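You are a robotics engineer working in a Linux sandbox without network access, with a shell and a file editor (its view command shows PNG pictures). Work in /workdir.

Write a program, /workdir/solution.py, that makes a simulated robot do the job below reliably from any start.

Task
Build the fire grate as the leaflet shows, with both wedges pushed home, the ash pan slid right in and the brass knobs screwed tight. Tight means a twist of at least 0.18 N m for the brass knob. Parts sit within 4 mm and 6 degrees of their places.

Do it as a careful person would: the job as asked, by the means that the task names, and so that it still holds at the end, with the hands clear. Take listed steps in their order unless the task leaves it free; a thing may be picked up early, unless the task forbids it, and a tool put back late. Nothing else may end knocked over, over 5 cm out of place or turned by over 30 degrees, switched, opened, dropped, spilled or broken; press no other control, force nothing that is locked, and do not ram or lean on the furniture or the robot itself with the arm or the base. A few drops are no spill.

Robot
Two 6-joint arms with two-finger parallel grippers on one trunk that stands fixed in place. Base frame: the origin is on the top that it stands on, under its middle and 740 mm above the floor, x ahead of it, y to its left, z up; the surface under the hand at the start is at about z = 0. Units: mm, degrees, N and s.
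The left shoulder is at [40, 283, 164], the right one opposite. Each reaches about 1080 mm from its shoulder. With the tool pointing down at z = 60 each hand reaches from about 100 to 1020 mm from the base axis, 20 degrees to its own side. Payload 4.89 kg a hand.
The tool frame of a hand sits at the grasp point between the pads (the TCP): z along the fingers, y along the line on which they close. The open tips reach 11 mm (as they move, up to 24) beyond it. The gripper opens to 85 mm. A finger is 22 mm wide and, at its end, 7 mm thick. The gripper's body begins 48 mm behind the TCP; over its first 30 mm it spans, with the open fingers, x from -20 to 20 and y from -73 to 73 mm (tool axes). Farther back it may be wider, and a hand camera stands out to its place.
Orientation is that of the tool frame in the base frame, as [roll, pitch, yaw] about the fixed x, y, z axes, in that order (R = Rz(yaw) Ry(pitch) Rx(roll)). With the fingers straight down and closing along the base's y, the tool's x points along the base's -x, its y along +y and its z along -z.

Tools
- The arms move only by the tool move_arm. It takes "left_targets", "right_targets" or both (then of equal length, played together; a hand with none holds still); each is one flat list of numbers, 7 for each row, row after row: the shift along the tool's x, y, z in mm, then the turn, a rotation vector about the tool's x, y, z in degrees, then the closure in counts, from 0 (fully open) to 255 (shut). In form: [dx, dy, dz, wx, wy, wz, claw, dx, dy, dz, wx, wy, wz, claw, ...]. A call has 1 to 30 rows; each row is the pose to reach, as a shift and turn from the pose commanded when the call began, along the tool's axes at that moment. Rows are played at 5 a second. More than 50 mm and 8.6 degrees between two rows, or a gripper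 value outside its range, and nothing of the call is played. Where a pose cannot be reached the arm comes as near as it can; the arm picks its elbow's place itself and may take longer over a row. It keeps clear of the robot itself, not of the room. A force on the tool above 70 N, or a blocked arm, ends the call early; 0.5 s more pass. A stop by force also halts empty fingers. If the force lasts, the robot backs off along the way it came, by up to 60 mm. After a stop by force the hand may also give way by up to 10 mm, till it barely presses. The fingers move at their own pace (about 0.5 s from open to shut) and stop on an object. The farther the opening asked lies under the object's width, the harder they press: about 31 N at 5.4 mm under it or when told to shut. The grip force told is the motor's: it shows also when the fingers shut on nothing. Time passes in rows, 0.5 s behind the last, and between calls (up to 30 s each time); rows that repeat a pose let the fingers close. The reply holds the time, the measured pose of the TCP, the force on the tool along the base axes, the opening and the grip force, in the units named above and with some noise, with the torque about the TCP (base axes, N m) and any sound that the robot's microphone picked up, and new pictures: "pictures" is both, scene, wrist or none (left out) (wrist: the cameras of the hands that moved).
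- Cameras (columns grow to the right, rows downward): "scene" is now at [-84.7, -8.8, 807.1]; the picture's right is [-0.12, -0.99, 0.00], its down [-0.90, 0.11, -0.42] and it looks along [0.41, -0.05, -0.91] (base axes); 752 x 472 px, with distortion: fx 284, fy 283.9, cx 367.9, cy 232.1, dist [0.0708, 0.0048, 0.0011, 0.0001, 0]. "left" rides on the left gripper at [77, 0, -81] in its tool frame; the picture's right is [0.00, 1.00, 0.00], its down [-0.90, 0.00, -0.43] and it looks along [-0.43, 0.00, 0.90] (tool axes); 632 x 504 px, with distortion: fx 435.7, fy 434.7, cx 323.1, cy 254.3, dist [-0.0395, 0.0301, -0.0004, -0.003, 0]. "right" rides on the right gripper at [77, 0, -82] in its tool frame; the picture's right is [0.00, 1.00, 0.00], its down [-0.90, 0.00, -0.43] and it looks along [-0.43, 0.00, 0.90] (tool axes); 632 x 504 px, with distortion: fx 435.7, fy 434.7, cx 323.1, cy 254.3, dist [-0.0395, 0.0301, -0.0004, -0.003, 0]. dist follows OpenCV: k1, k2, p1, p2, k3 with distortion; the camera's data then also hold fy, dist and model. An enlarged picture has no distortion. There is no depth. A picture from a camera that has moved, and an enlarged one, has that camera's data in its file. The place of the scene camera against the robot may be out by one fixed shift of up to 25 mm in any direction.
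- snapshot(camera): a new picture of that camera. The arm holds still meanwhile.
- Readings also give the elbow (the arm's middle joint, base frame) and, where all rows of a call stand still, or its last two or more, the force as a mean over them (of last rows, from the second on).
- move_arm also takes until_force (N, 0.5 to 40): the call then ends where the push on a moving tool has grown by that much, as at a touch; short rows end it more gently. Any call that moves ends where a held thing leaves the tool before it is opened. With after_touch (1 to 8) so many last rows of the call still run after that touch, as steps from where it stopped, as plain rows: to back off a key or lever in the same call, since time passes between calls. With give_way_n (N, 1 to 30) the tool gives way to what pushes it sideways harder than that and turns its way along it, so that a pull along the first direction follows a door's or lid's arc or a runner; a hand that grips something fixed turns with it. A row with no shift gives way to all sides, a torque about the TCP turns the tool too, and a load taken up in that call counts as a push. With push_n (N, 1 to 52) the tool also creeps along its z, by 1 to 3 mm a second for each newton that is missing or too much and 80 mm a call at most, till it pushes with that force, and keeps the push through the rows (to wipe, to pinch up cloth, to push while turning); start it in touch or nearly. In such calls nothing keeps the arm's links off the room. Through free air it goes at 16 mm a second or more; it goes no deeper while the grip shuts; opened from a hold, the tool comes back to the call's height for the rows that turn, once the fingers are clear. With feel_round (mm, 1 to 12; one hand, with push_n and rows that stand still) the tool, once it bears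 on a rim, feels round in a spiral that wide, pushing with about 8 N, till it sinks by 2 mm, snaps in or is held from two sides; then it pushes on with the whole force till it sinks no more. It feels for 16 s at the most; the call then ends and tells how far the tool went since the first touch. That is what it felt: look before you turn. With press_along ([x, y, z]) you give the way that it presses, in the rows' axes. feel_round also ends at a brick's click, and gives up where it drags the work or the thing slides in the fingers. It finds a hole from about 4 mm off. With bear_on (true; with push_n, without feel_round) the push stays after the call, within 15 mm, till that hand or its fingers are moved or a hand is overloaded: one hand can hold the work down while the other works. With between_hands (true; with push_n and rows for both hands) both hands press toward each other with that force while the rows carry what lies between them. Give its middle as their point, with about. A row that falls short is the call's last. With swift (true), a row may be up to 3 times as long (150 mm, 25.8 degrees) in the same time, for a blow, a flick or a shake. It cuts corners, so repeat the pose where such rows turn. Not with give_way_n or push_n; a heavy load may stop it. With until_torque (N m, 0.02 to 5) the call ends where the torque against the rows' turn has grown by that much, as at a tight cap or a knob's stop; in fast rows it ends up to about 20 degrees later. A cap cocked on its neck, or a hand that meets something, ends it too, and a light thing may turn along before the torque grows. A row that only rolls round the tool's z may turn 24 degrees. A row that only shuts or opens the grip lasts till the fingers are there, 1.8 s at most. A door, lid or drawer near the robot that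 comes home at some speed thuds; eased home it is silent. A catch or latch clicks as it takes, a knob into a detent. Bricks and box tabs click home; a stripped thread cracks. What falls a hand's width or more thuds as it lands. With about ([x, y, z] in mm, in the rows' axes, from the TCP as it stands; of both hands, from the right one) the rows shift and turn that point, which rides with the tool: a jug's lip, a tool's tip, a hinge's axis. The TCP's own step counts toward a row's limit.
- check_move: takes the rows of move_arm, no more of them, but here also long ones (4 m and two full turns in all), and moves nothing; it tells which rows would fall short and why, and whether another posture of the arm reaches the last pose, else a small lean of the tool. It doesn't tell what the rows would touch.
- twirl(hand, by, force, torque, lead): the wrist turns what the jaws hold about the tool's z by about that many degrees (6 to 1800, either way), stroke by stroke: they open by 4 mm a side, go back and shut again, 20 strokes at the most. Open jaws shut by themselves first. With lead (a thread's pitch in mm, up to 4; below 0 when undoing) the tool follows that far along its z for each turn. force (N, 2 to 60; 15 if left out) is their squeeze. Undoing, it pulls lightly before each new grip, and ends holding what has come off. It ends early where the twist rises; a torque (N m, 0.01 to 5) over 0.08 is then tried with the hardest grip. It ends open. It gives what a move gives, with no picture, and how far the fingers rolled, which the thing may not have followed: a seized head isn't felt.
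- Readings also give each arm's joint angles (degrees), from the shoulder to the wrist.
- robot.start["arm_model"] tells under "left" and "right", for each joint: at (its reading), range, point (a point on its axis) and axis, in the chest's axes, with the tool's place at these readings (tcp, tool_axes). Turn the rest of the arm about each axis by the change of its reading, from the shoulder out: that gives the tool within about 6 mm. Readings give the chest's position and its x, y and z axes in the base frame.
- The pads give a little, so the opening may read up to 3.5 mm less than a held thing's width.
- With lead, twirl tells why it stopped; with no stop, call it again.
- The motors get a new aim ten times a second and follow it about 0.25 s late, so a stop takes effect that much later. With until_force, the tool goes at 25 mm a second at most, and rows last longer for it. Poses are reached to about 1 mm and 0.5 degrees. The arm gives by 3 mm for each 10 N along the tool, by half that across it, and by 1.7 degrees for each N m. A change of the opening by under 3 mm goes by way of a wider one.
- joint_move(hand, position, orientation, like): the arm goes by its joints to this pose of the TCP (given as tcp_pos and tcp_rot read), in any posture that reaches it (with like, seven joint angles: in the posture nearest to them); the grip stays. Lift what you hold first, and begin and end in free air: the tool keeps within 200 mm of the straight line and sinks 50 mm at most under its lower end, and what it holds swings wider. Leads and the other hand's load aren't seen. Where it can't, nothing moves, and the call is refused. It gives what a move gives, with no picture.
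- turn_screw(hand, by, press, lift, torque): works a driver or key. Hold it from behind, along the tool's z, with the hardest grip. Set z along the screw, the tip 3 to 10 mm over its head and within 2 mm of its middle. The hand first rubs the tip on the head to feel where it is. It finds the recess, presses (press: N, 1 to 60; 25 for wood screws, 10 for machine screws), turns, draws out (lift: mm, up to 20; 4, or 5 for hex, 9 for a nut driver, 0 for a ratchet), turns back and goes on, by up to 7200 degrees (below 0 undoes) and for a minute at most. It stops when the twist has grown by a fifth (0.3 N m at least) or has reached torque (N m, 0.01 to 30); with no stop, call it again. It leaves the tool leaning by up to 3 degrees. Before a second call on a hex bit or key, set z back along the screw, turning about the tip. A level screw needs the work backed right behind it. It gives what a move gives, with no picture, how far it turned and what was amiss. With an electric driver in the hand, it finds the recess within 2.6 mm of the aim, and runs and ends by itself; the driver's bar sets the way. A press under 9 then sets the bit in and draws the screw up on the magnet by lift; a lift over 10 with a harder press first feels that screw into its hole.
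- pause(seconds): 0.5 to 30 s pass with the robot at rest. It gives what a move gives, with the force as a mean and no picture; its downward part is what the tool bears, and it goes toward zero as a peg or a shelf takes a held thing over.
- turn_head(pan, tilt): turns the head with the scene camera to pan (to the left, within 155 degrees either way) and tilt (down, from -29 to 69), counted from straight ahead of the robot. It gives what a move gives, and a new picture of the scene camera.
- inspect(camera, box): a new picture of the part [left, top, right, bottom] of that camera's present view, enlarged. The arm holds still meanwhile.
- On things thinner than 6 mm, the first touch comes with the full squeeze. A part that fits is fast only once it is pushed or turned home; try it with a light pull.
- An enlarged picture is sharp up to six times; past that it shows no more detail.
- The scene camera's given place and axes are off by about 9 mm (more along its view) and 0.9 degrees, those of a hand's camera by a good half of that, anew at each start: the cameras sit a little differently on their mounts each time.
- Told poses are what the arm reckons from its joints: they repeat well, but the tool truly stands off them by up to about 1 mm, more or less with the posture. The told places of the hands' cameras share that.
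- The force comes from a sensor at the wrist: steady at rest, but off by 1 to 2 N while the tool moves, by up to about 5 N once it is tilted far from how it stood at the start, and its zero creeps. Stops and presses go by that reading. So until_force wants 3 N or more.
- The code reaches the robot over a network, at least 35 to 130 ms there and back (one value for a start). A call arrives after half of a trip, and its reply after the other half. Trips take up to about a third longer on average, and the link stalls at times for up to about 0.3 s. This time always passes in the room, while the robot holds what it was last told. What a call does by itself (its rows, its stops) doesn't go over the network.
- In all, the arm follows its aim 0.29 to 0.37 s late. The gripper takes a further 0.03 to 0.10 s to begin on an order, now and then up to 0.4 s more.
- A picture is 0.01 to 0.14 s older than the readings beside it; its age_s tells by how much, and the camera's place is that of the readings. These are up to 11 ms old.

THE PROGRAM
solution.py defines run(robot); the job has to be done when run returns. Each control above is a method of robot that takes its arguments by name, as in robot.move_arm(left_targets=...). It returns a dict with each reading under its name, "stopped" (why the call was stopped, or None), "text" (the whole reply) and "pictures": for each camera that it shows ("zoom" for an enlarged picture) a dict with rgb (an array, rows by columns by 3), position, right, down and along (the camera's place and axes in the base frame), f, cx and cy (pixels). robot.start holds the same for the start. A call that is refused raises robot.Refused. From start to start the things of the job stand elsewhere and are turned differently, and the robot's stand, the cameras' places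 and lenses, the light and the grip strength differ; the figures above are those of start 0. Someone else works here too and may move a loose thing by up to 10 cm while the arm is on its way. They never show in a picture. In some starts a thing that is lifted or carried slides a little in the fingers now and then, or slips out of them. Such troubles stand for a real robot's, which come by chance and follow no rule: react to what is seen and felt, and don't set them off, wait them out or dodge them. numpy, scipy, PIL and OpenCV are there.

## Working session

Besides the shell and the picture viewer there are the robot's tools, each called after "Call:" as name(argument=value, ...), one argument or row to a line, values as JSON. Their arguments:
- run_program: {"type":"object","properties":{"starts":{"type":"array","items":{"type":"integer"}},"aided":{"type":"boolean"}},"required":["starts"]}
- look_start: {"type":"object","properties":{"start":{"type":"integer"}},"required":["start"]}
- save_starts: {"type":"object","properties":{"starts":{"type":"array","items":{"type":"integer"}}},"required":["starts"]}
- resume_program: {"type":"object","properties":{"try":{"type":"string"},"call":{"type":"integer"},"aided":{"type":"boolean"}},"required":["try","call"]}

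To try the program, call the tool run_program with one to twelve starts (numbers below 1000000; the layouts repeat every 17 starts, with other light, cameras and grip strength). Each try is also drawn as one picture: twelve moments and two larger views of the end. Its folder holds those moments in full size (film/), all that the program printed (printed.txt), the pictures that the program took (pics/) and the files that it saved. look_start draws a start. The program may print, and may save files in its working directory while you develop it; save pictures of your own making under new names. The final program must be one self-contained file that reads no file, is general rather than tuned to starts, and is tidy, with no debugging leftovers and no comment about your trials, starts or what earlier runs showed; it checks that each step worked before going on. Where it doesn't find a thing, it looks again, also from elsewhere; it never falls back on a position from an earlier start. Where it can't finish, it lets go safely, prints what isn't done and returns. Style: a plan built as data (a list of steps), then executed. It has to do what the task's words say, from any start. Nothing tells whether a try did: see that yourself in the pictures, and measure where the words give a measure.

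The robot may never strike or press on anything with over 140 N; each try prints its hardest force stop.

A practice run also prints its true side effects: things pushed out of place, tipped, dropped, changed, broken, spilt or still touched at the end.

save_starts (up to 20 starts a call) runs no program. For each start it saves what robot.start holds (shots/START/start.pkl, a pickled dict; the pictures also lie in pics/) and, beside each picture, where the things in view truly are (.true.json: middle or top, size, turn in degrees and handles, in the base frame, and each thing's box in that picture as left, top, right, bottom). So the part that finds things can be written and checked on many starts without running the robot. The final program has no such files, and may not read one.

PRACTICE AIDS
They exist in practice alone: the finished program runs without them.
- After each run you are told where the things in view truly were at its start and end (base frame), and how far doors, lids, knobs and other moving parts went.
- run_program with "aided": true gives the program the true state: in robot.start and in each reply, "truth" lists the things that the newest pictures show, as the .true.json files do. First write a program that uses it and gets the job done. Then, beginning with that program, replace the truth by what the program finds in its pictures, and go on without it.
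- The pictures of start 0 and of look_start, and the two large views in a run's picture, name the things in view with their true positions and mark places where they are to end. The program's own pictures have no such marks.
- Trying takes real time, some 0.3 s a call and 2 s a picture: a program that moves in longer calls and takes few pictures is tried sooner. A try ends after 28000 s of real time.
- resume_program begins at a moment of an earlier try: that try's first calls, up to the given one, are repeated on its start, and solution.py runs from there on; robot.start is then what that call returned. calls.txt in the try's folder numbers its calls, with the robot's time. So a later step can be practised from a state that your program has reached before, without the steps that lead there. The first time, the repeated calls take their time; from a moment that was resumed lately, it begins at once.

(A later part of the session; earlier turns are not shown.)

```bash
cd /workdir; cat src/f_rig.py src/g_survey.py
```

```text
# ---------------------------------------------------------------------------
# The robot: readings, clearance, paths and pictures
# ---------------------------------------------------------------------------

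OPEN = 85
ROOMY = 30.0
ROW_MM, ROW_DEGREES, CALL_ROWS = 45.0, 7.8, 22
LINK_MARGIN, OWN_ARM_MARGIN, OTHER_ARM_MARGIN = 8.0, 32.0, 18.0


class Trouble(Exception):
    """Something went otherwise than planned."""


def camera_pose(picture):
    u, _, v = np.linalg.svd(np.c_[picture["right"], picture["down"], picture["along"]])
    return pose(picture["position"], u @ v)


def between(A, B, share):
    return A @ twist(share * untwist(inv(A) @ B))


def raised(T, mm):
    return shift(z=mm) @ T


def separation(a, b, limit):
    L = inv(a.T) @ b.T
    if np.linalg.norm(carry(L, b.shape.middle) - a.shape.middle) > a.shape.radius + b.shape.radius + limit:
        return limit
    return b.shape.nearest(carry(inv(L), a.shape.cloud), a.shape.nearest(carry(L, b.shape.cloud), limit))


def ball_gap(a, b):
    return (cdist(a[:, :3], b[:, :3]) - a[:, 3:] - b[:, 3]).min()


class Posture:
    """An arm with its tool at T; `load` is a kind of thing and its pose in the tool's axes."""

    def __init__(self, arm, T, opening, load=None):
        self.q = arm.kinematics.joints(T)
        self.gripper = Body("gripper", T)
        self.gripper.shape = gripper_shape(round(np.clip(opening, 0, OPEN)))
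        self.bodies = [self.gripper] + ([Body(load[0], T @ load[1])] if load else [])
        self.balls = np.full((1, 4), -1e4) if self.q is None else arm.kinematics.balls(self.q, T)

    @cached_property
    def dots(self):
        return np.pad(np.vstack([carry(b.T, b.shape.cloud[thinned(len(b.shape.cloud), 200)]) for b in self.bodies]),
                      ((0, 0), (0, 1)))

    @cached_property
    def whole(self):
        return np.r_[self.balls, self.dots]


class Arm(Body):
    def __init__(self, hand, start):
        super().__init__("arm", np.eye(4))
        root = np.add(start["chest position"], start["arm_model"][hand]["point"][0])
        self.hand, self.side, self.kinematics = hand, np.sign(root[1]), Kinematics(hand, root)
        self.read(start)
        self.aim, self.jaws, self.held, self.other = self.T, OPEN, None, None
        self.nominal_mount = inv(self.T) @ camera_pose(start["pictures"][hand])
        self.mount = Body("mount", self.nominal_mount)

    def read(self, reply):
        position, angles, self.force, self.torque, self.opening = (
            np.array(reply[f"{self.hand}_{key}"], float)
            for key in ("tcp_pos", "tcp_rot", "contact_force", "wrist_torque", "opening"))
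        self.local = pose(position, Rotation.from_euler("xyz", angles, degrees=True).as_matrix())

    def posture(self, T=None):
        """The arm with its present grip, where it is or at T."""
        load = self.held and (self.held.kind, self.held.local)
        return Posture(self, self.T if T is None else T, max(self.opening, self.jaws), load)

    @cached_property
    def stands(self):
        """Postures to wait in, the best first; the later ones swing the shoulder out of the way."""
        places = (2, 460, 410), (-25, 460, 410), (2, 330, 640), (30, 330, 640), (60, 330, 560), (-40, 260, 720)
        return [Posture(self, self.kinematics.from_polar((*place, 0, 90, 0)), OPEN) for place in places]


class Rig:
    def __init__(self, robot):
        self.robot = robot
        self.arms = [Arm(hand, robot.start) for hand in HANDS]
        self.arms[0].other, self.arms[1].other = self.arms[::-1]
        self.head = Body("mount", camera_pose(robot.start["pictures"]["scene"]))
        self.overview = self.view(robot.start["pictures"]["scene"], None)
        self.bodies = [Body("mast", np.eye(4))]
        self.wall = math.inf

    def call(self, name, **arguments):
        try:
            reply = getattr(self.robot, name)(**arguments)
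        except self.robot.Refused as refusal:
            raise Trouble(f"{name} was refused: {refusal}") from refusal
        for arm in self.arms:
            if f"{arm.hand}_tcp_pos" in reply:
                arm.read(reply)
        return reply

    # Clearance

    def clearance(self, posture, other, ignore=(), limit=ROOMY):
        """The room in mm around a posture, less the margins; `other` holds the balls of the other arm."""
        if posture.q is None:
            return -ROOMY
        balls, dots, whole = posture.balls, posture.dots, posture.whole
        moving = balls[BALL_LINKS > 0]
        room = min(limit, 5 * (np.minimum(posture.q - JOINT_LOW, JOINT_HIGH - posture.q).min() - 2),
                   self.wall - (whole[:, 1] + whole[:, 3]).max() - LINK_MARGIN,
                   (moving[:, 2] - moving[:, 3]).min() - LINK_MARGIN,
                   ball_gap(dots, balls[BALL_LINKS < 6]) - LINK_MARGIN,
                   ball_gap(np.r_[dots, balls[BALL_LINKS > 4]], balls[BALL_LINKS < 3]) - OWN_ARM_MARGIN,
                   ball_gap(whole, other) - OTHER_ARM_MARGIN)
        for body in self.bodies:
            if room > 0 and body not in ignore and body.on not in self.arms:
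                room = min(separation(mine, body, room) for mine in posture.bodies)
                near = moving[np.linalg.norm(moving[:, :3] - body.middle, axis=1) < body.shape.radius + 110]
                if len(near):
                    local = carry(inv(body.T), near[:, :3])
                    distance = np.maximum(body.shape.distance(local), np.linalg.norm(
                        (np.abs(local - body.shape.middle) - body.shape.half).clip(0), axis=1))
                    room = min(room, (distance - near[:, 3]).min() - LINK_MARGIN)
        return room

    # Paths

    def leg_is_clear(self, arm, a, b, other, margin):
        distance, angle = gap(arm.kinematics.from_polar(a), arm.kinematics.from_polar(b))
        length, done = max(distance + 3 * angle, 4 * np.abs(b - a)[[0, 3, 4, 5]].max(), 1.0), 0.0
        while True:
            room = self.clearance(arm.posture(arm.kinematics.from_polar(a + (b - a) * done / length)), other)
            if room < margin or done == length:
                return room >= margin
            done = min(length, done + max(room, 5.0))

    def route(self, arm, goal):
        """Waypoints in the arm's polar terms for a clear way to the goal, or None."""
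        other = arm.other.posture().whole
        ends = [self.clearance(arm.posture(T), other) for T in (arm.aim, goal)]
        if ends[1] <= 0:
            return None
        a, b, margin = arm.kinematics.polar(arm.aim), arm.kinematics.polar(goal), min(12.0, min(ends) - 1.0)
        up, rng = np.eye(6)[2], np.random.default_rng(0)
        ways = [[a + up * max(0, level - a[2]), b + up * max(0, level - b[2])]
                for level in (min(a[2], b[2]), *(max(a[2], b[2]) + np.arange(0, 200, 40)))]
        hub = np.array([25, 430, 380, 0, 90, (a[5] + b[5]) / 2])
        for _ in range(150):
            ways.append([end + rng.uniform(0, 1, 6) * rng.integers(0, 2, 6) * (hub - end) for end in (a, b)])
        for way in ways:
            knots = [a, *way, b]
            if all(self.leg_is_clear(arm, p, q, other, margin) for p, q in ((a, way[0]), (b, way[1]), way)):
                return knots
        return None

    def travel(self, arm, goal, then=()):
        """Goes through free air to the goal, and straight on through the poses `then`."""
        knots = self.route(arm, goal)
        if knots is None:
            raise Trouble(f"no clear way for the {arm.hand} arm")
        path = [arm.kinematics.from_polar(c) for p, q in zip(knots, knots[1:]) for c in np.linspace(p, q, 25)]
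        self.follow(arm, path + list(then))

    def stand_clear_of(self, arm, postures):
        """A waiting posture for the arm that leaves room for these postures of the other one, or None."""
        base = arm.other.stands[0].balls[BALL_LINKS == 0]
        for stand in arm.stands:
            if (all(ball_gap(p.whole, stand.whole) > OTHER_ARM_MARGIN + 1 for p in postures)
                    and self.clearance(stand, base) > 10):
                return stand
        return None

    def park(self, arm, postures=()):
        stand = self.stand_clear_of(arm, postures) or arm.stands[0]
        goal = np.r_[arm.kinematics.polar(stand.gripper.T)[:5], np.clip(arm.kinematics.polar(arm.aim)[5], -120, 120)]
        if gap(arm.T, stand.gripper.T)[0] > 10:
            self.travel(arm, arm.kinematics.from_polar(goal) if stand is arm.stands[0] else stand.gripper.T)

    def follow(self, arm, path, pace=1.0):
        """Plays a path that starts and ends gently, and checks that the arm got there."""
        path = [arm.aim, *path]
        effort = np.cumsum([0] + [max(np.divide(gap(A, B), (ROW_MM, ROW_DEGREES))) + 1e-9
                                  for A, B in zip(path, path[1:])])
        speeds = [1.0]
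        while sum(speeds) * pace < effort[-1] or len(speeds) < 2:
            speeds = [min(1.0, 0.4 * (i + 1), 0.3 * (len(speeds) - i + 1)) for i in range(len(speeds) + 1)]
        marks = np.interp(np.cumsum(speeds[:-1]) / sum(speeds) * effort[-1], effort, np.arange(len(path)))
        rows = [between(path[int(m)], path[int(m) + 1], m % 1) for m in marks] + [path[-1]] * 2
        for chunk in np.array_split(rows, math.ceil(len(rows) / CALL_ROWS)):
            stopped = self.play(arm, chunk)["stopped"]
            distance, angle = gap(arm.T, chunk[-1])
            if stopped or distance > 8 or angle > 3:
                raise Trouble(f"the {arm.hand} arm ended {distance:.0f} mm short ({stopped or 'no stop was told'})")

    def play(self, arm, poses, **options):
        rows = [float(v) for T in poses for v in (*untwist(inv(arm.aim) @ T), round(255 * (1 - arm.jaws / OPEN)))]
        far = gap(arm.aim, poses[-1])[0] > 120
        reply = self.call("move_arm", **{f"{arm.hand}_targets": rows}, **options)
        unsure = far or reply["stopped"] or "push_n" in options or gap(arm.T, poses[-1])[0] > 3
        arm.aim = arm.T if unsure else between(poses[-1], arm.T, 0.4)
        return reply

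    def touch(self, arm, goal, force, step=3.0):
        """Moves straight toward the goal until the push grows by the force. True if it did."""
        distance, angle = gap(arm.aim, goal)
        count = int(np.clip(max(distance / step, angle / 5), 1, 28)) + 1
        poses = [between(arm.aim, goal, (i + 1) / count) for i in range(count)]
        return bool(self.play(arm, poses, until_force=force)["stopped"])

    def set_jaws(self, arm, opening):
        arm.jaws = min(opening, OPEN)
        self.play(arm, [arm.aim] * 2)

    # Pictures

    def view(self, picture, arm):
        tool = np.eye(4)
        if arm:
            tool = pose(arm.T[:3, 3], (camera_pose(picture) @ inv(arm.nominal_mount))[:3, :3])
        postures = [each.posture() for each in self.arms]
        return View(picture, tool, arm.mount if arm else self.head, np.vstack([p.balls for p in postures]),
                    [p.gripper for p in postures])

    def snap(self, arm):
        return self.view(self.call("snapshot", camera=arm.hand)["pictures"][arm.hand], arm)

    def zoom(self, point, width):
        """An enlarged picture from the head that is about `width` mm wide at the point."""
        size = np.array(self.overview.size)
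        distance = np.linalg.norm(point - self.head.T[:3, 3])
        half = size / 2 * np.clip(width * self.overview.focal[0] / distance / size[0], 1 / 6, 1)
        centre = np.clip(self.overview.project(point), half, size - half)
        frame = [int(v) for v in (*(centre - half), *(centre + half))]
        return self.view(self.call("inspect", camera="scene", box=frame)["pictures"]["zoom"], None)

    def look_at(self, arm, point, bearing, dip=65, distance=400):
        """A picture of a point from about the given direction, or None if the hand has no such view."""
        other = arm.other.posture().whole
        choices = product(range(-90, 91, 15), (0, -15, 15, -30), (1, 0.8, 1.25))
        for swerve, lean, scale in sorted(choices, key=lambda c: abs(c[0]) + 2 * abs(c[1]) + 100 * abs(c[2] - 1)):
            camera = (pose(point) @ turn(Z, bearing + swerve + 90) @ turn(X, 90 + max(20, dip + lean))
                      @ shift(z=-distance * scale))
            goal = camera @ inv(arm.nominal_mount)
            posture = arm.posture(goal)
            ray = np.pad(np.linspace(point, camera[:3, 3], 20)[2:-2], ((0, 0), (0, 1)))
            if (ball_gap(ray, np.r_[posture.balls, other]) > 10 and self.clearance(posture, other) > 15
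                    and self.route(arm, goal)):
                self.travel(arm, goal)
                return self.snap(arm)
        return None


# ---------------------------------------------------------------------------
# Looking over the table
# ---------------------------------------------------------------------------

KIT = {"fireback holder": 1, "post holder": 1, "pan": 1, "keeper": 1, "plain rail": 1, "twisted rail": 1,
       "bar": 7, "knob": 2, "wedge": 2}
WALL_GAP = 8.0
# Spots on the hand's own half of the table (from the table's middle), each with the bearing to look along.
SURVEY_ROUNDS = ([(-200, 170, -160), (-130, 340, 135), (-30, 470, 90), (210, 340, 10)],
                 [(200, 480, 70), (30, 280, 0), (-150, 500, 120), (-280, 250, 170), (-200, 0, -130)])


class Bench(Rig):
    """The rig, and what it knows of the things on the table."""

    def __init__(self, robot):
        super().__init__(robot)
        self.table = Body("table", shift(350))
        self.leaflet = Body("leaflet", shift(550))
        self.frame = None

    def get_bearings(self):
        """Finds the table, the wall, the leaflet and the frame, and calibrates the cameras on the frame."""
        for body in (self.leaflet, self.table):
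            scan(sights_of([self.overview], [body], self.bodies), sliding(body, 200, 5), 9, 15000)
            self.bodies += [body] * (body is self.leaflet)
        self.place_wall(doubt=30)
        for arm in self.arms:
            self.park(arm)
        self.frame = self.find_frame()
        self.bodies.append(self.frame)
        for swerve in (0, 30):
            views = [self.zoom(self.frame.middle, 520)]
            for arm in self.arms:
                views += [self.look_at(arm, self.frame.middle, arm.side * (bearing + swerve), distance=340)
                          for bearing in (90, 0, -90, -180)]
                self.park(arm)
            if calibrate(list(filter(None, views)), self.frame) > 0.7:
                break
        else:
            raise Trouble("the cameras do not agree on the frame")
        views = [self.overview, *self.head_views()]
        for body in (self.leaflet, self.table):
            scan(sights_of(views, [body], self.bodies), sliding(body, 60, 3), 5, 2000)
            adjust(sights_of(views, [body], self.bodies), [sliding(body, 10, 2)], (6, 4, 3, 2))
            if support(sights_of(views, [body], self.bodies)) < 0.35:
                raise Trouble(f"the {body.kind} was not found")
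        self.place_wall(doubt=0)

    def place_wall(self, doubt):
        self.wall = carry(self.table.T, self.table.shape.half * Y)[1] + WALL_GAP - doubt

    def find_frame(self):
        middle = self.table.T[:3, 3]
        for arm in (None, *self.arms):
            view, trials = self.look_at(arm, middle, 0, distance=480) if arm else self.zoom(middle, 750), []
            for yaw in range(0, 360, 90) if view else ():
                frame = Body("frame", pose(middle) @ turn(Z, yaw))
                scan(sights_of([view], [frame]), sliding(frame, 200, 50), 10, 20000)
                level = frame.T
                adjust(sights_of([view], [frame]), [Slack(frame, (8, 8, 15, 1, 1, 3))], (8, 6, 4, 3, 2, 1.5))
                trials.append((support(sights_of([view], [frame])), yaw, level))
            print('   frame', [round(t[0], 2) for t in trials])  #DBG
            if arm:
                self.park(arm)
            if trials and max(trials)[0] > 0.7:
                return Body("frame", max(trials)[2])
        raise Trouble("the frame was not found")

    def head_views(self):
        return [self.zoom(carry(self.table.T, (x, y, 0)), 900) for x in (190, -170) for y in (-270, 270)]

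    def find_all(self, wanted, known):
        """Looks over the whole table, from more and more places, for things that are not among the known."""
        for arm in self.arms:
            self.park(arm)
        views, found = self.head_views(), []
        for spots in SURVEY_ROUNDS:
            for arm in self.arms:
                for x, y, bearing in spots:
                    views.append(self.look_at(arm, carry(self.table.T, (x, arm.side * y, 0)), arm.side * bearing))
                self.park(arm)
            chart = Chart(list(filter(None, views)), self.table, known)
            found = [body for kind, count in wanted.items() for body in chart.find(kind, count)]
            self.chart = chart  #DBG
            if all(sum(body.kind == kind for body in found) == count for kind, count in wanted.items()):
                break
        return found
```

```bash
cd /workdir; cat src/h_plan.py src/i_job.py src/y_dev.py
```

```text
# ---------------------------------------------------------------------------
# Choosing a hand and a grasp
# ---------------------------------------------------------------------------

# A place to pinch a part: the fingers close along the y of `at`, and their tips go `depth` beyond it.
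Pinch = namedtuple("Pinch", "at width depth cost")
# The poses of a part on its way into place, the first of them in free air.
Way = namedtuple("Way", "poses cost")
# `take` and `hold` are the tool's pose in the part's axes before and after the fingers have closed.
Move = namedtuple("Move", "part arm take hold width opening lift way cost")


def pinches(width, depth, places, yaw=0):
    return [Pinch(flat(x, y, yaw, z), width, depth, cost) for x, y, z, cost in places]


def along(offsets, z, per_mm):
    return [(x, 0, z, per_mm * abs(x)) for x in sorted({s * x for x in offsets for s in (-1, 1)})]


PINCHES = {
    "bar": (pinches(11.8, 6, along((0, 12, 23, 34, 45), 10, 0.03)) + pinches(11.8, 12, along((71,), 30, 0.07))
            + [p._replace(cost=p.cost + 1.5) for p in pinches(11.8, 1, along((0, 23), 10, 0.03))]),
    "keeper": pinches(22.6, 4, along((0, 15.5, 31, 46.5, 75, 100), 4, 0.08)),
    "wedge": pinches(13.4, 6, [(-2, 0, 9, 0)]),
    "fireback": pinches(3, 10, along((0, 20), 74, 0.08)),
    "pan": pinches(11, 10, [(0, -73.3, 14, 0)], 90),
    "post": [p for yaw in (0, 90) for p in pinches(11.6, 14, [(0, 0, 88, 0)], yaw)],
    "plain rail": pinches(11.4, 5, along((0, 15.5, 46.5, 77.5, 95), 6, 0.08)),
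    "twisted rail": pinches(11, 6, along((0, 15, 35, 70, 95), 6, 0.08)),
    "knob": [p for yaw in range(0, 180, 30) for p in pinches(28, 12, [(0, 0, 20.4, 0)], yaw)],
}
PITCHES = sorted(range(-165, 181, 15), key=abs)
ROLLS = {"bar": (0, -10, 10, -20, 20)}
APPROACH = 75.0
STEADY = 5.0


def grasps(part):
    """The ways to take hold of a part as it lies, each as (cost, pinch, take, hold)."""
    found, up = [], part.T[2, :3]
    for pinch, pitch, roll in product(PINCHES[part.kind], PITCHES, ROLLS.get(part.kind, (0,))):
        square = pinch.at @ turn(Y, pitch)
        lean = math.degrees(math.acos(np.clip(square[:3, 2] @ up, -1, 1)))
        if lean < 50 and abs(square[:3, 1] @ up) < 0.35:
            cost = pinch.cost + 0.05 * lean + 0.25 * abs(roll)
            corner = 11 * math.sin(math.radians(lean)) + (pinch.width / 2 + 11) * math.sin(math.radians(abs(roll)))
            depth = min(pinch.depth, ((part.T @ square)[2, 3] - 1.5 - corner) / math.cos(math.radians(lean)))
            for flip in (0, 180):
                tool = turn(Z, flip) @ DOWN @ shift(z=depth - finger_reach(pinch.width))
                found.append((cost + 0.3 * (pinch.depth - depth), pinch, square @ turn(X, roll) @ tool, square @ tool))
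    return sorted(found, key=lambda grasp: grasp[0])


def lifting(tool, height):
    """Straight up for 30 mm, then back along the fingers."""
    return [raised(tool, 30), raised(tool, 30) @ shift(z=(height - 30) / tool[2, 2])]


def stepped(poses, step):
    """The poses, with others between them at about the given spacing."""
    shares = [np.arange(0, 1, step / (gap(A, B)[0] + 1)) for A, B in zip(poses, poses[1:])]
    return [between(A, B, share) for A, B, each in zip(poses, poses[1:], shares) for share in each] + [poses[-1]]


class Planner(Bench):
    def __init__(self, robot):
        super().__init__(robot)
        self.failed = []

    def room_for(self, arm, postures, part):
        base, room = arm.other.stands[0].balls[BALL_LINKS == 0], 10.0
        for posture in postures:
            room = self.clearance(posture, base, [part], room) if room > 0 else room
        return room

    def weigh(self, part, arm, grasp, ways):
        """The best move with this hand and grasp, or None."""
        cost, pinch, take, hold = grasp
        tool, load = part.T @ take, (part.kind, inv(hold))
        if arm.kinematics.joints(tool) is None:
            return None
        for play in (22, 14, 9, 5):
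            postures = [Posture(arm, tool @ shift(z=-back), pinch.width + play) for back in (0, 12, 25, 50, APPROACH)]
            room = self.room_for(arm, postures, part)
            if room > play / 4:
                break
        if room < 0.7:
            return None
        for lift in (60, 40):
            lifted = [Posture(arm, T, pinch.width, load) for T in lifting(tool, lift)]
            if self.room_for(arm, lifted[1:], part) > 4:
                break
        else:
            return None
        cost += 2 / room + 5 / play + 3 * sum(a is arm and sum(gap(T, tool)) < 25 for a, T in self.failed)
        best = None
        for way in ways:
            tools = [P @ hold for P in way.poses]
            if best and best.cost < cost + way.cost + 0.5 or any(arm.kinematics.joints(T) is None for T in tools):
                continue
            placing = [Posture(arm, tools[-1], pinch.width + 6)]
            placing += [Posture(arm, T, pinch.width) for T in stepped(tools, 20)]
            placing.append(Posture(arm, tools[0], pinch.width, load))
            room = min(self.room_for(arm, placing, part), 8 * placing[0].gripper.lowest)
            stand = room > 0.7 and self.stand_clear_of(arm.other, postures + lifted + placing)
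            if stand:
                stretch = sum(max(0, 50 - p.q[2]) for p in (postures[0], placing[0]))
                total = (cost + way.cost + 2 / room + 0.05 * stretch + 0.002 * abs(postures[0].q[5] - placing[0].q[5])
                         + 0.004 * (postures[0].q[0] + placing[0].q[0]) + (stand is not arm.other.stands[0]))
                if best is None or total < best.cost:
                    best = Move(part, arm, take, hold, pinch.width, pinch.width + play, lift, way, total)
        return best

    def choose(self, parts, ways, steady=True):
        """The best move that brings one of the parts along one of the ways, or None."""
        best = None
        for part in parts:
            for grasp, arm in product(grasps(part), self.arms):
                if best and best.cost < grasp[0] + 1.5:
                    break
                move = self.weigh(part, arm, grasp, ways) if grasp[1].cost < STEADY or not steady else None
                if move and (best is None or move.cost < best.cost):
                    best = move
        return best

    def free_spots(self, part, shunned=()):
        """Ways to set a part down upright on the bare table, within easy reach."""
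        others = [body for body in (*self.bodies, *shunned) if body is not part]
        spots = sorted(product(range(170, 640, 35), range(-490, 491, 35)),
                       key=lambda p: math.hypot(p[0] - 380, 0.6 * p[1]) + 0.3 * math.dist(p, part.middle[:2]))
        ways, taken = [], []
        for spot, yaw in product(spots, (0, 90, 45, 135)):
            trial = Body(part.kind, flat(*spot, yaw) @ shift(*-part.shape.middle[:2]))
            corners = carry(inv(self.table.T) @ trial.T, trial.shape.corners)
            if (len(taken) < 14 and all(math.dist(spot, other) > 90 or yaw != turned for other, turned in taken)
                    and np.all(np.abs(corners[:, :2]) < self.table.shape.half[:2] - 40)
                    and all(separation(trial, other, 20) >= 20 for other in others)
                    and self.handy(trial, part)):
                taken.append((spot, yaw))
                for T in (trial.T, flat(*spot, yaw + 180) @ shift(*-part.shape.middle[:2])):
                    ways.append(Way([raised(T, 60), raised(T, 20), T], 0.1 * len(taken)))
        return ways

    def handy(self, trial, part):
        """Whether a hand could take the part by its best grasp, if it lay as `trial` does."""
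        return any(self.room_for(arm, [Posture(arm, trial.T @ take, pinch.width + 14)], part) > 4
                   for _, pinch, take, _ in grasps(trial)[:2] for arm in self.arms)


# ---------------------------------------------------------------------------
# Doing the job
# ---------------------------------------------------------------------------

# For each kind of part: how far above its place it can first touch, and the turns that leave it the same.
ENTRY = {"bar": 9, "keeper": 29, "fireback": 42, "post": 55, "plain rail": 67, "twisted rail": 21, "knob": 10}
ALIKE = {"bar": 180, "keeper": 180, "post": 90, "plain rail": 180, "twisted rail": 180, "knob": 30}


class Job(Planner):
    def loose(self, kind=None):
        return [body for body in self.bodies
                if body.kind in PINCHES and body.on is None and kind in (None, body.kind)]

    # Taking hold

    def sighted(self, views, part):
        """Refits a loose part; False if it is no longer there."""
        before = part.local
        share = refit(views, [part], self.bodies, 8, 8)
        self.note('look', views, [part], round(share, 2), untwist(inv(before) @ part.local))  #DBG
        if share < BORNE_OUT:
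            part.local = before
        return share >= BORNE_OUT

    def take(self, move):
        part, arm = move.part, move.arm
        tool = part.T @ move.take
        self.park(arm.other, [Posture(arm, T, OPEN) for T in (tool, tool @ shift(z=-APPROACH))]
                  + [Posture(arm, T, move.width, (part.kind, inv(move.hold)))
                     for T in (*lifting(tool, move.lift), *(P @ move.hold for P in move.way.poses))])
        wide = Posture(arm, tool @ shift(z=-APPROACH), OPEN)
        arm.jaws = OPEN if self.room_for(arm, [wide], None) > 5 else move.opening
        self.travel(arm, tool @ shift(z=-APPROACH))
        if not self.sighted([self.snap(arm)], part):
            self.missing = part
            raise Trouble(f"the {part.kind} is not where it was")
        tool = part.T @ move.take
        self.failed.append((arm, tool))
        arm.jaws = move.opening
        self.follow(arm, [tool @ shift(z=-42)], pace=0.5)
        self.touch(arm, tool, 6, step=5)
        self.say(arm, 'down', untwist(inv(tool) @ arm.T))  #DBG
        self.missing = part
        if gap(arm.T, tool)[0] > 2.5:
            raise Trouble(f"the fingers met something on their way to the {part.kind}")
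        self.set_jaws(arm, 0)
        if not -4 < arm.opening - move.width < 3 or arm.opening < 0.6:
            raise Trouble(f"the fingers closed to {arm.opening:.1f} mm on the {part.kind}")
        self.failed.pop()
        self.missing, arm.held = None, part
        x, _, z = (inv(arm.T) @ tool)[:3, 3]
        part.local, part.on = shift(x, 0, z) @ inv(move.hold), arm
        self.follow(arm, lifting(arm.aim, move.lift), pace=0.4)
        self.say(arm, 'lifted')  #DBG

    def let_go(self, arm, on, rise=80):
        part = arm.held
        self.set_jaws(arm, float(arm.opening) + 7)
        part.put(part.T, on)
        arm.held = None
        self.follow(arm, [arm.aim @ shift(z=-rise)], pace=0.7)

    # Fitting parts to the frame

    def frame_slacks(self, views):
        return [sliding(self.frame, 3, 1.5)] + [Slack(view, (1.5, 1.5, 1, 0, 0, 0.1)) for view in views[1:]]

    def measure_grip(self, arm, target):
        """Measures the held part and the frame against each other."""
        part = arm.held
        views = [self.snap(arm), self.zoom(target, 400)]
        pads = inv(part.local) @ shift(z=finger_reach(arm.opening) - 6)
        before, F = part.local, self.frame.T  #DBG
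        scan(sights_of(views, [self.frame], self.bodies), sliding(self.frame, 8, 3), 2)
        adjust(sights_of(views, [self.frame], self.bodies), self.frame_slacks(views))
        scan(sights_of(views, [part], self.bodies), Slack(part, (10, 0, 8, 0, 12, 0), pads), 2, 1500)
        sights = sights_of(views, [part], self.bodies)
        adjust(sights, [Slack(part, (2, 0.5, 2, 0.4, 3, 0.5), pads)])
        self.note('grip', views, [part, self.frame], round(support(sights), 2), untwist(inv(pads) @ inv(before) @ part.local @ pads), 'frame', untwist(inv(F) @ self.frame.T)[[0, 1, 5]], untwist(views[1].local)[:3])  #DBG

    def ways_in(self, step):
        goal = self.frame.T @ step.goal
        if step.kind == "wedge":
            return [Way([goal @ shift(-36, 0, 25), goal @ shift(-36, 0, 1.8), goal @ shift(3)], 0)]
        if step.kind == "pan":
            return [self.pan_way(self.pan_tilt)]
        heights = ENTRY[step.kind] + 22, ENTRY[step.kind] + 5, 0
        return [Way([raised(goal @ turn(Z, yaw), height) for height in heights], 0)
                for yaw in range(0, 360, ALIKE.get(step.kind, 360))]

    def line_up(self, move, way):
        """Looks, and returns the tool's poses for the part's way, which is given in the frame's axes."""
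        self.measure_grip(move.arm, carry(self.frame.T @ way[-1], move.part.shape.middle))
        return [self.frame.T @ P @ inv(move.part.local) for P in way]

    def lower(self, move, way, slack=2.0):
        arm = move.arm
        for attempt in range(4):
            above, entry, home = self.line_up(move, way)
            self.follow(arm, [raised(entry, 10), entry], pace=0.4)
            self.say(arm, 'entry', untwist(inv(entry) @ arm.T))  #DBG
            self.touch(arm, raised(home, -3), 7, step=4)
            self.say(arm, 'in', untwist(inv(home) @ arm.T))  #DBG
            if arm.T[2, 3] - home[2, 3] > slack:
                self.play(arm, [arm.aim] * 3, push_n=10, feel_round=3, press_along=[float(v) for v in -arm.T[2, :3]])
                self.say(arm, 'felt', untwist(inv(home) @ arm.T))  #DBG
            if arm.T[2, 3] - home[2, 3] <= slack:
                return
            self.follow(arm, [raised(arm.aim, above[2, 3] - arm.aim[2, 3])], pace=0.4)
        raise Trouble(f"the {move.part.kind} does not go in")

    def set_in(self, move, way):
        self.lower(move, way)
        self.let_go(move.arm, self.frame)

    def drive_wedge(self, move, way):
        arm = move.arm
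        above, entry, home = self.line_up(move, way)
        self.follow(arm, [raised(entry, 10), entry], pace=0.4)
        self.say(arm, 'entry', untwist(inv(entry) @ arm.T))  #DBG
        inward = (self.frame.T @ way[-1])[:3, 0]
        self.touch(arm, pose(18 * inward) @ entry, 5)
        self.say(arm, 'enter', untwist(inv(home) @ arm.T))  #DBG
        self.touch(arm, pose(-12 * inward) @ home, 8)
        self.say(arm, 'low', untwist(inv(home) @ arm.T))  #DBG
        self.touch(arm, pose(10 * inward) @ home, 6, step=2)
        self.say(arm, 'touch', untwist(inv(home) @ arm.T))  #DBG
        T = arm.aim
        for k in range(1, 7):
            self.play(arm, [pose(k * inward) @ T] * 3)
            arm.aim = pose(k * inward) @ T
            self.say(arm, 'push', untwist(inv(home) @ arm.T))  #DBG
        if inward[1] < 0:
            self.play(arm, [arm.T] * 3)
            self.touch(arm, pose(-5 * inward) @ arm.aim, 6, step=1)
            self.say(arm, 'pull', untwist(inv(home) @ arm.T))  #DBG
            self.touch(arm, pose(10 * inward) @ home, 12, step=1)
            self.say(arm, 'again', untwist(inv(home) @ arm.T))  #DBG
        self.let_go(arm, self.frame)

    def pan_way(self, tilt):
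        """The pan's way in, by its rear bottom edge; a tilt lifts the handle over what stands before the frame."""
        lean = 24 * math.sin(math.radians(tilt))
        stages = ((-88 - lean, 80, tilt), (-88 - lean, 26, tilt), (-56 - lean, 9, tilt), (-54, 3, tilt),
                  (-32, 2, min(tilt, 13)), (-10, 2, min(tilt, 3)), (25, 1, 0))
        return Way([self.frame.T @ shift(0, y, z) @ turn(X, -angle) @ shift(0, -60) for y, z, angle in stages], 0)

    def clear_lane(self):
        options = []
        for tilt in (0, 8, 16, 22, 28):
            lane = [Body("pan", T) for T in stepped(self.pan_way(tilt).poses, 15)]
            inside = [body for body in self.bodies if self.frame not in (body, body.on) and body.kind != "pan"
                      and min(separation(pan, body, 6) for pan in lane) < (6 if body.kind in PINCHES else 3)]
            options.append((tilt / 8 + sum(3 if body in self.loose() else 100 for body in inside), tilt, inside, lane))
        _, self.pan_tilt, inside, lane = min(options, key=lambda option: option[0])
        for body in inside:
            if body in self.loose():
                self.shift_aside([body], lane)

    def slide_pan(self, move, way):
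        arm = move.arm
        tools = self.line_up(move, way)
        self.follow(arm, tools[:1], pace=0.4)
        for tool in tools[1:]:
            if self.touch(arm, tool, 8, step=5):
                self.say(arm, 'pan stop', untwist(inv(tool) @ arm.T))  #DBG
        inward = self.frame.T[:3, 1]
        self.set_jaws(arm, 36)
        move.part.put(move.part.T, self.frame)
        arm.held = None
        self.follow(arm, [pose(-50 * inward + 2 * Z) @ arm.aim], pace=0.5)
        self.set_jaws(arm, 0)
        home = pose(inward * (12 - way[-1][1, 3] - 44.5) + 2 * Z) @ tools[-1]
        self.touch(arm, pose(6 * inward) @ home, 8, step=2)
        self.say(arm, 'pan home', untwist(inv(home) @ arm.T))  #DBG
        move.part.local = shift(0, 12)
        self.follow(arm, [pose(-15 * inward) @ home, pose(-15 * inward) @ home @ shift(z=-130)])

    def screw_knob(self, move, way):
        arm = move.arm
        self.lower(move, way, slack=9.5)
        for _ in range(3):
            reply = self.call("twirl", hand=arm.hand, by=1800, force=20, torque=0.3, lead=1.0)
            self.say(arm, 'twirl', carry(inv(self.frame.T), move.part.T[:3, 3]))  #DBG
            if reply["stopped"]:
                break
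        arm.aim = arm.T
        self.let_go(arm, self.frame)

    def shift_aside(self, parts, shunned=()):
        """Moves one of the parts to a free spot, where it is upright and easy to take."""
        for part in parts:
            move = self.choose([part], self.free_spots(part, shunned), steady=False)
            if move:
                self.tell(move)  #DBG
                self.take(move)
                above, near, down = (P @ inv(part.local) for P in move.way.poses)
                self.travel(move.arm, above, [near])
                self.touch(move.arm, raised(down, -3), 6)
                self.let_go(move.arm, None)
                part.put(move.way.poses[-1])
                return
        raise Trouble(f"no hand can take the {parts[0].kind}")

    def check_seat(self, step, move):
        part = move.part
        self.set_jaws(move.arm, OPEN)
        views = [self.snap(move.arm), self.zoom(part.middle, 400)]
        adjust(sights_of(views, [self.frame], self.bodies), self.frame_slacks(views), (4, 2.5, 1.5, 1))
        sights = sights_of(views, [part], self.bodies)
        adjust(sights, [Slack(part, (2, 2, 2, 2, 2, 2), pose(part.shape.middle))], (4, 2.5, 1.5, 1))
        self.note('seat', views, [part, self.frame], round(support(sights), 2), untwist(inv(step.goal) @ part.local))  #DBG

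    def perform(self, step):
        if step.kind == "pan":
            self.clear_lane()
        move = self.choose(self.loose(step.kind), self.ways_in(step))
        if move is None:
            self.shift_aside(self.loose(step.kind))
            move = self.choose(self.loose(step.kind), self.ways_in(step))
        self.tell(move)  #DBG
        way = [inv(self.frame.T) @ P for P in move.way.poses]
        self.take(move)
        self.travel(move.arm, move.way.poses[0] @ move.hold)
        step.method(self, move, way)
        self.check_seat(step, move)

    def survey(self):
        self.get_bearings()
        self.bodies += self.find_all(KIT, self.bodies)
        for body in self.bodies:
            body.put(body.T)
        for part in self.loose("fireback"):
            if part.T[0, 1] < 0:
                part.put(part.T @ turn(Z, 180))


Step = namedtuple("Step", "name kind goal method")
PLAN = [
    *(Step(f"bar {notch + 4}", "bar", flat(NOTCH * notch, 0, 90, 43), Job.set_in) for notch in (-3, 3, -2, 2, -1, 1, 0)),
    Step("keeper", "keeper", shift(z=57.7), Job.set_in),
    Step("left wedge", "wedge", flat(-145, 0, 0, 65.8), Job.drive_wedge),
    Step("right wedge", "wedge", flat(145, 0, 180, 65.8), Job.drive_wedge),
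    Step("fireback", "fireback", shift(0, SLOT, 40), Job.set_in),
    Step("ash pan", "pan", shift(0, 12), Job.slide_pan),
    Step("left post", "post", shift(-SIDE, FRONT, 2), Job.set_in),
    Step("right post", "post", shift(SIDE, FRONT, 2), Job.set_in),
    Step("plain rail", "plain rail", shift(0, FRONT, 64), Job.set_in),
    Step("twisted rail", "twisted rail", shift(0, FRONT, 110), Job.set_in),
    Step("left knob", "knob", shift(-SIDE, FRONT, 122), Job.screw_knob),
    Step("right knob", "knob", shift(SIDE, FRONT, 122), Job.screw_knob),
]


# ---- development harness ----
import pickle, time, os, traceback
np.set_printoptions(suppress=True, precision=1, linewidth=200)
class Counting:
    def __init__(s, robot, n): s.r, s.n, s.start, s.Refused, s.last = robot, n, robot.start, robot.Refused, {}
    def __getattr__(s, name):
        def f(**kw):
            s.n += 1
            r = getattr(s.r, name)(**kw)
            if 'left_tcp_pos' in r: s.last = r
            if name not in ('snapshot', 'inspect'):
                extra = [l[:230] for l in r['text'].split('\n') if not l.startswith(('left_', 'right_', 'time', 'chest', 'head', 'left joints', 'right joints', 'stops so'))]
                if extra: print('      [%d]' % s.n, *extra)
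            return r
        return f
def _note(self, tag, views, bodies, *info):
    print('    ', tag, self.robot.n, *info); ims = []
    for v in views:
        im = np.zeros((504, 752, 3), np.uint8); im[:v.size[1], :v.size[0]] = (255 * (v.rgb[..., ::-1] / 255.) ** .7)
        for s in sights_of([v], bodies, self.bodies):
            uv, _, _, ok = s.project()
            for q, o in zip(uv[ok], s.outline[ok]): cv2.circle(im, tuple(int(round(a * 16)) for a in q), 13, ((0, 0, 255) if s.body is bodies[0] else (255, 128, 0)) if o else (0, 255, 0), -1, cv2.LINE_AA, 4)
        ims.append(im[:, :v.size[0]])
    cv2.imwrite('o%04d_%s.jpg' % (self.robot.n, tag), np.hstack(ims))
def _say(self, arm, tag, *info): print('    ', tag, self.robot.n, *info, 'F', arm.force, 'M', (arm.torque * 100).round(), 'w', arm.opening)
def _tell(self, m): print('   move', m.part.kind, m.part.T[:3, 3].round(), m.arm.hand, 'at', m.hold[:3, 3], 'z', m.take[:3, 2], 'x', m.take[:3, 0], 'open', m.opening, 'cost %.1f' % m.cost)
Rig.note, Rig.say, Rig.tell = _note, _say, _tell
def checkpoint(job, i):
    B = job.bodies
    pickle.dump(dict(n=job.robot.n, step=i, start=job.start0, bodies=[(b.kind, b.local, b.on and B.index(b.on)) for b in B], table=job.table.T, wall=job.wall, head=job.head.T,
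                     arms=[(a.mount.T, a.aim, a.jaws) for a in job.arms], last={k: v for k, v in job.robot.last.items() if k != 'pictures'}), open('ck%02d.pkl' % i, 'wb'))
    print('CHECKPOINT', i, PLAN[i].name if i < len(PLAN) else 'end', 'call', job.robot.n, 't', job.robot.last.get('time'), 'cpu', round(time.process_time()))
def restore(robot, path):
    c = pickle.load(open(path, 'rb')); robot = Counting(robot, c['n']); robot.start = c['start']; robot.last = c['last']
    job = Job(robot); job.start0 = c['start']
    job.bodies = [Body(k, T) for k, T, _ in c['bodies']]
    for b, (_, _, on) in zip(job.bodies, c['bodies']):
        b.on = None if on is None else job.bodies[on]
        if b.kind in ('frame', 'leaflet'): setattr(job, b.kind, b)
    job.table.local, job.wall, job.head.local = c['table'], c['wall'], c['head']
    for a, (m, aim, jaws) in zip(job.arms, c['arms']): a.read(c['last']); a.mount.local, a.aim, a.jaws = m, aim, jaws
    return job, c['step']
def run(robot):
    if RESUME: job, first = restore(robot, RESUME)
    else:
        job, first = Job(Counting(robot, 0)), 0; job.start0 = dict(robot.start); job.survey()
    for i in range(first, min(LAST, len(PLAN))):
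        checkpoint(job, i); job.perform(PLAN[i])
    checkpoint(job, min(LAST, len(PLAN)))
```

```bash
cd /workdir; cut -c1-260 runs/009_start1/printed.txt
```

```text
   frame [np.float64(0.33), np.float64(0.68), np.float64(0.35), np.float64(0.97)]
   find fireback holder [(0.93, 0.52)] not (0.45, 0.49)
   find post holder [(0.98, 0.68)] not 0
   find pan [(0.89, 0.67)] not 0
   find keeper [(0.94, 0.83)] not 0
   find plain rail [(0.93, 0.75)] not (0.64, 0.68)
   find twisted rail [(0.88, 0.79)] not 0
   find bar [(0.98, 0.94), (0.94, 0.93), (0.98, 0.93), (0.96, 0.91), (0.97, 0.89), (0.9, 0.81), (0.92, 0.79)] not 0
   find knob [(0.95, 0.86), (0.95, 0.83)] not 0
   find wedge [(0.9, 0.84), (0.94, 0.84)] not 0
CHECKPOINT 0 bar 1 call 50 t 86.9 cpu 17
   move bar [232. 330.   0.] right at [-23.    0.   28.6] z [ 0.  0. -1.] x [-1.  0.  0.] open 33.8 cost 2.0
     look 53 0.95 [0.6 0.3 0.  0.  0.  0.1]
     down 55 [-0.3  0.8 -0.2 -0.3  0.2 -0.3] F [ 0.2 -0.2  0.4] M [2. 0. 1.] w 34.0
     lifted 57 F [ 0.5  0.1 -1.5] M [-2.  2. -2.] w 12.0
     grip 60 0.94 [-0.1  0.   0.3  0.1 -0.7 -0.1] frame [ 0.4 -0.3  0. ] [ 0.3  0.3 -0.2]
     entry 61 [-0.2  0.  -0.1  0.1 -0.1  0.1] F [ 0.3 -0.4 -1.2] M [ 4. -1.  0.] w 12.0
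      [62] stopped in row 5 (right hand): the force on the tool changed by as much as was asked; the commanded pose now lies on the row's line, as far along as the tool got
     in 62 [ 0.2 -0.3  0.2  0.1 -0.1  0.1] F [ 0.6  0.7 -1.5] M [-11.   2.   0.] w 12.0
     seat 67 0.95 [  0.4   0.4  -0.    0.1   0.5 180. ]
CHECKPOINT 1 bar 7 call 67 t 125.3 cpu 19
   move bar [261. 397.   0.] right at [-23.    0.   28.6] z [ 0.  0. -1.] x [ 1. -0.  0.] open 33.8 cost 2.0
     look 69 0.96 [ 0.1 -1.   0.   0.   0.  -0. ]
     down 71 [-0.  -0.2 -0.3 -0.3  0.2  0.1] F [-0.1  0.3  0.7] M [-6. -3.  1.] w 33.6
     lifted 73 F [-0.1  0.1 -1.8] M [-2.  1. -2.] w 12.0
     grip 76 0.91 [-7.1 -0.2 -2.7  0.1 -5.2  0.2] frame [-0.3  0.1  0. ] [ 0.1  0.3 -0. ]
     entry 77 [-0.3 -0.2 -0.3  0.2  0.   0.2] F [ 0.3 -0.2 -1.8] M [ 4.  6. -1.] w 12.0
      [78] stopped in row 5 (right hand): the force on the tool changed by as much as was asked; the commanded pose now lies on the row's line, as far along as the tool got
     in 78 [ 0.   0.1 -4.9  0.1  0.   0.2] F [ 0.2  0.6 -1.4] M [-9.  5. -1.] w 12.0
      [79] the right tool went since the first touch: [-5.3, -3.8, -2.0]
     felt 79 [-4.4  4.3 -3.   0.3  0.1 -0.1] F [ 0.7 -0.8 -1.9] M [ 5. 13. -3.] w 12.0
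     grip 82 0.89 [-2.9  0.1 -4.8 -0.  -8.4  0.1] frame [ 4.5  1.3 -0.5] [ 0.2  0.2 -0.1]
     entry 83 [-0.3 -0.3 -0.1  0.1  0.4 -0. ] F [ 1.  -0.3 -1.4] M [ 4. 19.  0.] w 12.0
      [84] stopped in row 3 (right hand): the force on the tool changed by as much as was asked; the commanded pose now lies on the row's line, as far along as the tool got
     in 84 [  2.6  -0.3 -10.7   0.1   0.4  -0. ] F [ 0.6 -0.4 -1.3] M [ 4. 13. -1.] w 12.0
      [85] the right tool went since the first touch: [-4.6, -2.1, -3.6] stopped in row 3 (right hand): it sank and bears again, or is held from two sides; the commanded pose is now the measured one
     felt 85 [-2.1  2.2 -7.7  1.4 -1.5  0. ] F [ 1.   0.  -1.4] M [-2. 17. -5.] w 12.0
     grip 88 0.9 [ -2.6  -0.   -2.2  -0.1 -12.4  -0.1] frame [ 2.1 -0.8  0.5] [ 0.2  0.4 -0.3]
     entry 89 [ 0.8  0.1 -1.2  0.1  0.1  0.1] F [ 2.5 -0.8  3.6] M [18. 29.  0.] w 12.0
      [90] stopped in row 4 (right hand): the force on the tool changed by as much as was asked; the commanded pose now lies on the row's line, as far along as the tool got
     in 90 [ 4.9 -0.1 -9.6 -0.   0.2 -0. ] F [ 0.2 -0.4  1.1] M [12. 15.  6.] w 12.0
      [91] the right tool went since the first touch: [-5.4, -1.4, -3.4] stopped in row 3 (right hand): it sank and bears again, or is held from two sides; the commanded pose is now the measured one
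     felt 91 [-1.3  2.2 -9.  -0.1  0.1 -0.4] F [ 0.6 -1.2  0.7] M [ 7. 14.  4.] w 12.0
     grip 94 0.86 [ -9.9   0.   -1.4   0.1 -11.8  -0. ] frame [2.7 0.4 0.8] [ 0.1  0.8 -0.1]
     entry 95 [ 0.1 -0.3 -0.1 -0.1  0.1 -0.1] F [ 1.7 -1.4 -0.5] M [17. 32.  8.] w 12.0
      [96] stopped in row 4 (right hand): the force on the tool changed by as much as was asked; the commanded pose now lies on the row's line, as far along as the tool got
     in 96 [ 4.9 -0.8 -6.4 -0.2  0.2 -0. ] F [ 1.1 -1.1  0.8] M [10. 17.  3.] w 12.0
      [97] the right tool went since the first touch: [8.2, 1.2, -8.1] stopped in row 3 (right hand): it sank and bears again, or is held from two sides; the commanded pose is now the measured one
     felt 97 [ 6.2 -2.9  5.2 -0.2 -0.2 -1.2] F [ 1.5 -0.4  0.8] M [10. 27.  0.] w 12.0
     seat 102 0.72 [10.7  1.2 -1.4 -3.6 -0.6  1.4]
CHECKPOINT 2 bar 2 call 102 t 233.2 cpu 24
   move bar [146.  31.   0.] left at [12.   0.  28.6] z [ 0.  0. -1.] x [-1.  0.  0.] open 33.8 cost 2.0
     look 105 0.96 [ 0.4  0.2  0.   0.   0.  -0. ]
     down 107 [0.  0.5 0.8 0.1 0.1 0.1] F [ 0.3 -0.1  1.3] M [3. 6. 2.] w 33.6
     lifted 109 F [ 0.1  0.1 -2.7] M [-3.  1. -1.] w 12.0
     grip 112 0.94 [-0.1  0.3 -0.3 -0.   0.1 -0.1] frame [-0.4  1.4 -0.1] [-0.  -0.3 -0.1]
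     entry 113 [-0.1 -0.1 -0.3 -0.1  0.3  0. ] F [ 0.9 -0.8 -2.1] M [ 9. 10.  3.] w 12.0
      [114] stopped in row 5 (left hand): the force on the tool changed by as much as was asked; the commanded pose now lies on the row's line, as far along as the tool got
     in 114 [ 0.5 -0.  -0.4 -0.1  0.3  0. ] F [ 0.2 -0.1 -1.6] M [-1.  1.  2.] w 12.0
     seat 119 0.95 [-0.3 -0.3  0.3 -0.3  0.  -0.1]
CHECKPOINT 3 bar 6 call 119 t 261.9 cpu 27
   move bar [251. 472.   0.] left at [27.9  0.  28.2] z [-0.3  0.  -1. ] x [ 1.  -0.  -0.3] open 33.8 cost 3.9
     look 122 0.96 [ 0.3 -0.4  0.   0.   0.   0.1]
     down 124 [ 0.4 -0.  -0.  -0.2 -0.1 -0.2] F [ 1.   0.  -0.9] M [ 1. 20.  0.] w 33.2
     lifted 126 F [ 1.   0.  -2.7] M [-3. 16. -1.] w 12.0
     grip 130 0.77 [-0.6  0.1  0.1  0.   3.3  0.1] frame [ 0.3 -0.1 -0. ] [ 0.1 -0.3 -0.1]
     entry 131 [-0.2 -0.2  0.1  0.3  0.1  0.2] F [ 1.2  0.7 -0.7] M [-7. 26. -1.] w 12.0
      [132] stopped in row 5 (left hand): the force on the tool changed by as much as was asked; the commanded pose now lies on the row's line, as far along as the tool got
     in 132 [-0.6 -0.1 -0.7  0.2 -0.5  0.1] F [ 0.4  0.1 -1.4] M [ 1. 12.  1.] w 12.0
     seat 137 0.92 [   1.9   -0.5   -1.     0.6   -0.9 -180. ]
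CHECKPOINT 4 bar 3 call 137 t 299.1 cpu 35
   move bar [153. 205.   0.] left at [-4.9  0.  28.2] z [ 0.3  0.  -1. ] x [-1.   0.  -0.3] open 33.8 cost 2.3
     look 140 0.94 [-0.5  0.   0.   0.   0.  -0. ]
     down 142 [-0.1  0.2 -0.   0.2 -0.2  0.2] F [ 0.4 -0.3  0.1] M [3. 9. 0.] w 34.0
     lifted 144 F [ 1.2 -0.1 -2.2] M [ 1. 19. -1.] w 12.0
     grip 147 0.91 [ 0.7  0.1 -0.6  0.1  0.4  0. ] frame [-0.   0.4  0. ] [ 0.2 -0.9  0.2]
     entry 148 [-0.4  0.5 -0.3 -0.3 -0.   0.1] F [ 0.5 -0.3 -2.2] M [ 3. 11.  0.] w 12.0
      [149] stopped in row 5 (left hand): the force on the tool changed by as much as was asked; the commanded pose now lies on the row's line, as far along as the tool got
     in 149 [-0.4 -0.4 -0.2 -0.3 -0.   0.1] F [ 0.9  0.  -1.9] M [-5. 14.  1.] w 12.0
     seat 154 0.9 [ -0.4   0.5   0.2  -0.2  -0.5 180. ]
CHECKPOINT 5 bar 5 call 154 t 327.8 cpu 37
   move bar [200. 253.   0.] left at [-27.9   0.   28.2] z [ 0.3  0.  -1. ] x [ 1.  -0.   0.3] open 33.8 cost 2.9
     look 157 0.97 [-0.6  0.1  0.   0.   0.   0. ]
     down 159 [ 0.3 -0.6 -0.1 -0.2  0.1 -0. ] F [ 1.2 -0.4  0.3] M [ 3. 18.  0.] w 33.2
     lifted 161 F [ 0.7 -0.1 -2.5] M [-1. 11. -1.] w 12.0
     grip 164 0.95 [-3.6  0.3 -6.1 -0.2 -5.5 -0. ] frame [-0.7 -0.7 -0. ] [-0.4 -0.2 -0.1]
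     entry 165 [ 0.1  0.4 -0.2 -0.1  0.1  0.2] F [ 0.7  0.  -1.6] M [-3.  5.  1.] w 12.0
      [166] stopped in row 4 (left hand): the force on the tool changed by as much as was asked; the commanded pose now lies on the row's line, as far along as the tool got
     in 166 [ 2.4  0.3 -6.5 -0.   0.1  0.1] F [ 1.5 -0.1 -1.6] M [-3. 16.  0.] w 12.0
      [167] the left tool went since the first touch: [-1.8, -1.2, -1.0]
     felt 167 [ 3.2 -1.5 -4.1  0.7  1.3 -2.6] F [8.5 2.9 4.3] M [  8.  21. -91.] w 12.8
     grip 170 0.92 [-5.8  0.3  0.6 -0.1 -6.9 -0. ] frame [ 1.5  1.  -0.1] [-0.2 -0.4 -0. ]
     entry 171 [ 0.1  0.5  0.3 -0.1 -0.  -0.3] F [ 0.6 -0.1 -2.3] M [-1. 10.  0.] w 12.0
      [172] stopped in row 5 (left hand): the force on the tool changed by as much as was asked; the commanded pose now lies on the row's line, as far along as the tool got
     in 172 [ 2.3 -0.1 -3.8 -0.1 -0.  -0.3] F [ 0.2 -0.5 -2.5] M [ 5.  6. -4.] w 12.0
      [173] the left tool went since the first touch: [-1.7, 1.1, 0.0] stopped in row 3 (left hand): it sank and bears again, or is held from two sides; the commanded pose is now the measured one
     felt 173 [ 2.9  0.7 -0.7  0.2  0.2  0.4] F [ 0.3 -1.   0.1] M [ 1. 15. -1.] w 12.0
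     grip 176 0.96 [ 1.8 -0.  -2.9 -0.1 -5.9 -0.4] frame [ 0.2 -0.  -0. ] [-0.  -0.4  0.5]
     entry 177 [ 0.7  0.2 -0.1  0.2  0.  -0. ] F [ 0.7 -1.1 -2.2] M [ 8.  9. -9.] w 12.0
      [178] stopped in row 5 (left hand): the force on the tool changed by as much as was asked; the commanded pose now lies on the row's line, as far along as the tool got
     in 178 [ 2.7 -0.1 -4.6  0.1  0.  -0.1] F [ 1.2 -0.4  0.8] M [ 5. 20. -3.] w 12.0
      [179] the left tool went since the first touch: [1.5, 0.4, 0.0] stopped in row 3 (left hand): it sank and bears again, or is held from two sides; the commanded pose is now the measured one
     felt 179 [ 1.5  0.6 -5.1  1.3  0.   0.5] F [ 0.5 -1.9 -0.5] M [ 9. 15.  3.] w 12.0
     grip 182 0.9 [-0.7 -0.1 -0.3  0.1 -6.6  0.2] frame [ 1.5 -0.1 -0. ] [ 0.4 -0.6  2.5]
     entry 183 [-0.5  0.5 -0.2 -0.3  0.   0.1] F [ 0.9 -1.3 -2.2] M [ 10.  12. -11.] w 12.0
      [184] stopped in row 5 (left hand): the force on the tool changed by as much as was asked; the commanded pose now lies on the row's line, as far along as the tool got
     in 184 [ 4.6  0.  -5.5 -0.3 -0.1  0. ] F [ 0.1 -0.1 -3. ] M [ 7. 10. -6.] w 12.0
      [185] the left tool went since the first touch: [0.0, 1.5, 0.0] stopped in row 3 (left hand): it sank and bears again, or is held from two sides; the commanded pose is now the measured one
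     felt 185 [ 3.1  1.5 -3.4  0.4  0.4  0.7] F [ 0.6 -2.1 -0.7] M [15. 29. -6.] w 12.0
Traceback (most recent call last):
  File "solution.py", line 1558, in run
    checkpoint(job, i); job.perform(PLAN[i])
                        ~~~~~~~~~~~^^^^^^^^^
  File "solution.py", line 1481, in perform
    step.method(self, move, way)
    ~~~~~~~~~~~^^^^^^^^^^^^^^^^^
  File "solution.py", line 1369, in set_in
    self.lower(move, way)
    ~~~~~~~~~~^^^^^^^^^^^
  File "solution.py", line 1366, in lower
    raise Trouble(f"the {move.part.kind} does not go in")
<run_path>.Trouble: the bar does not go in
```

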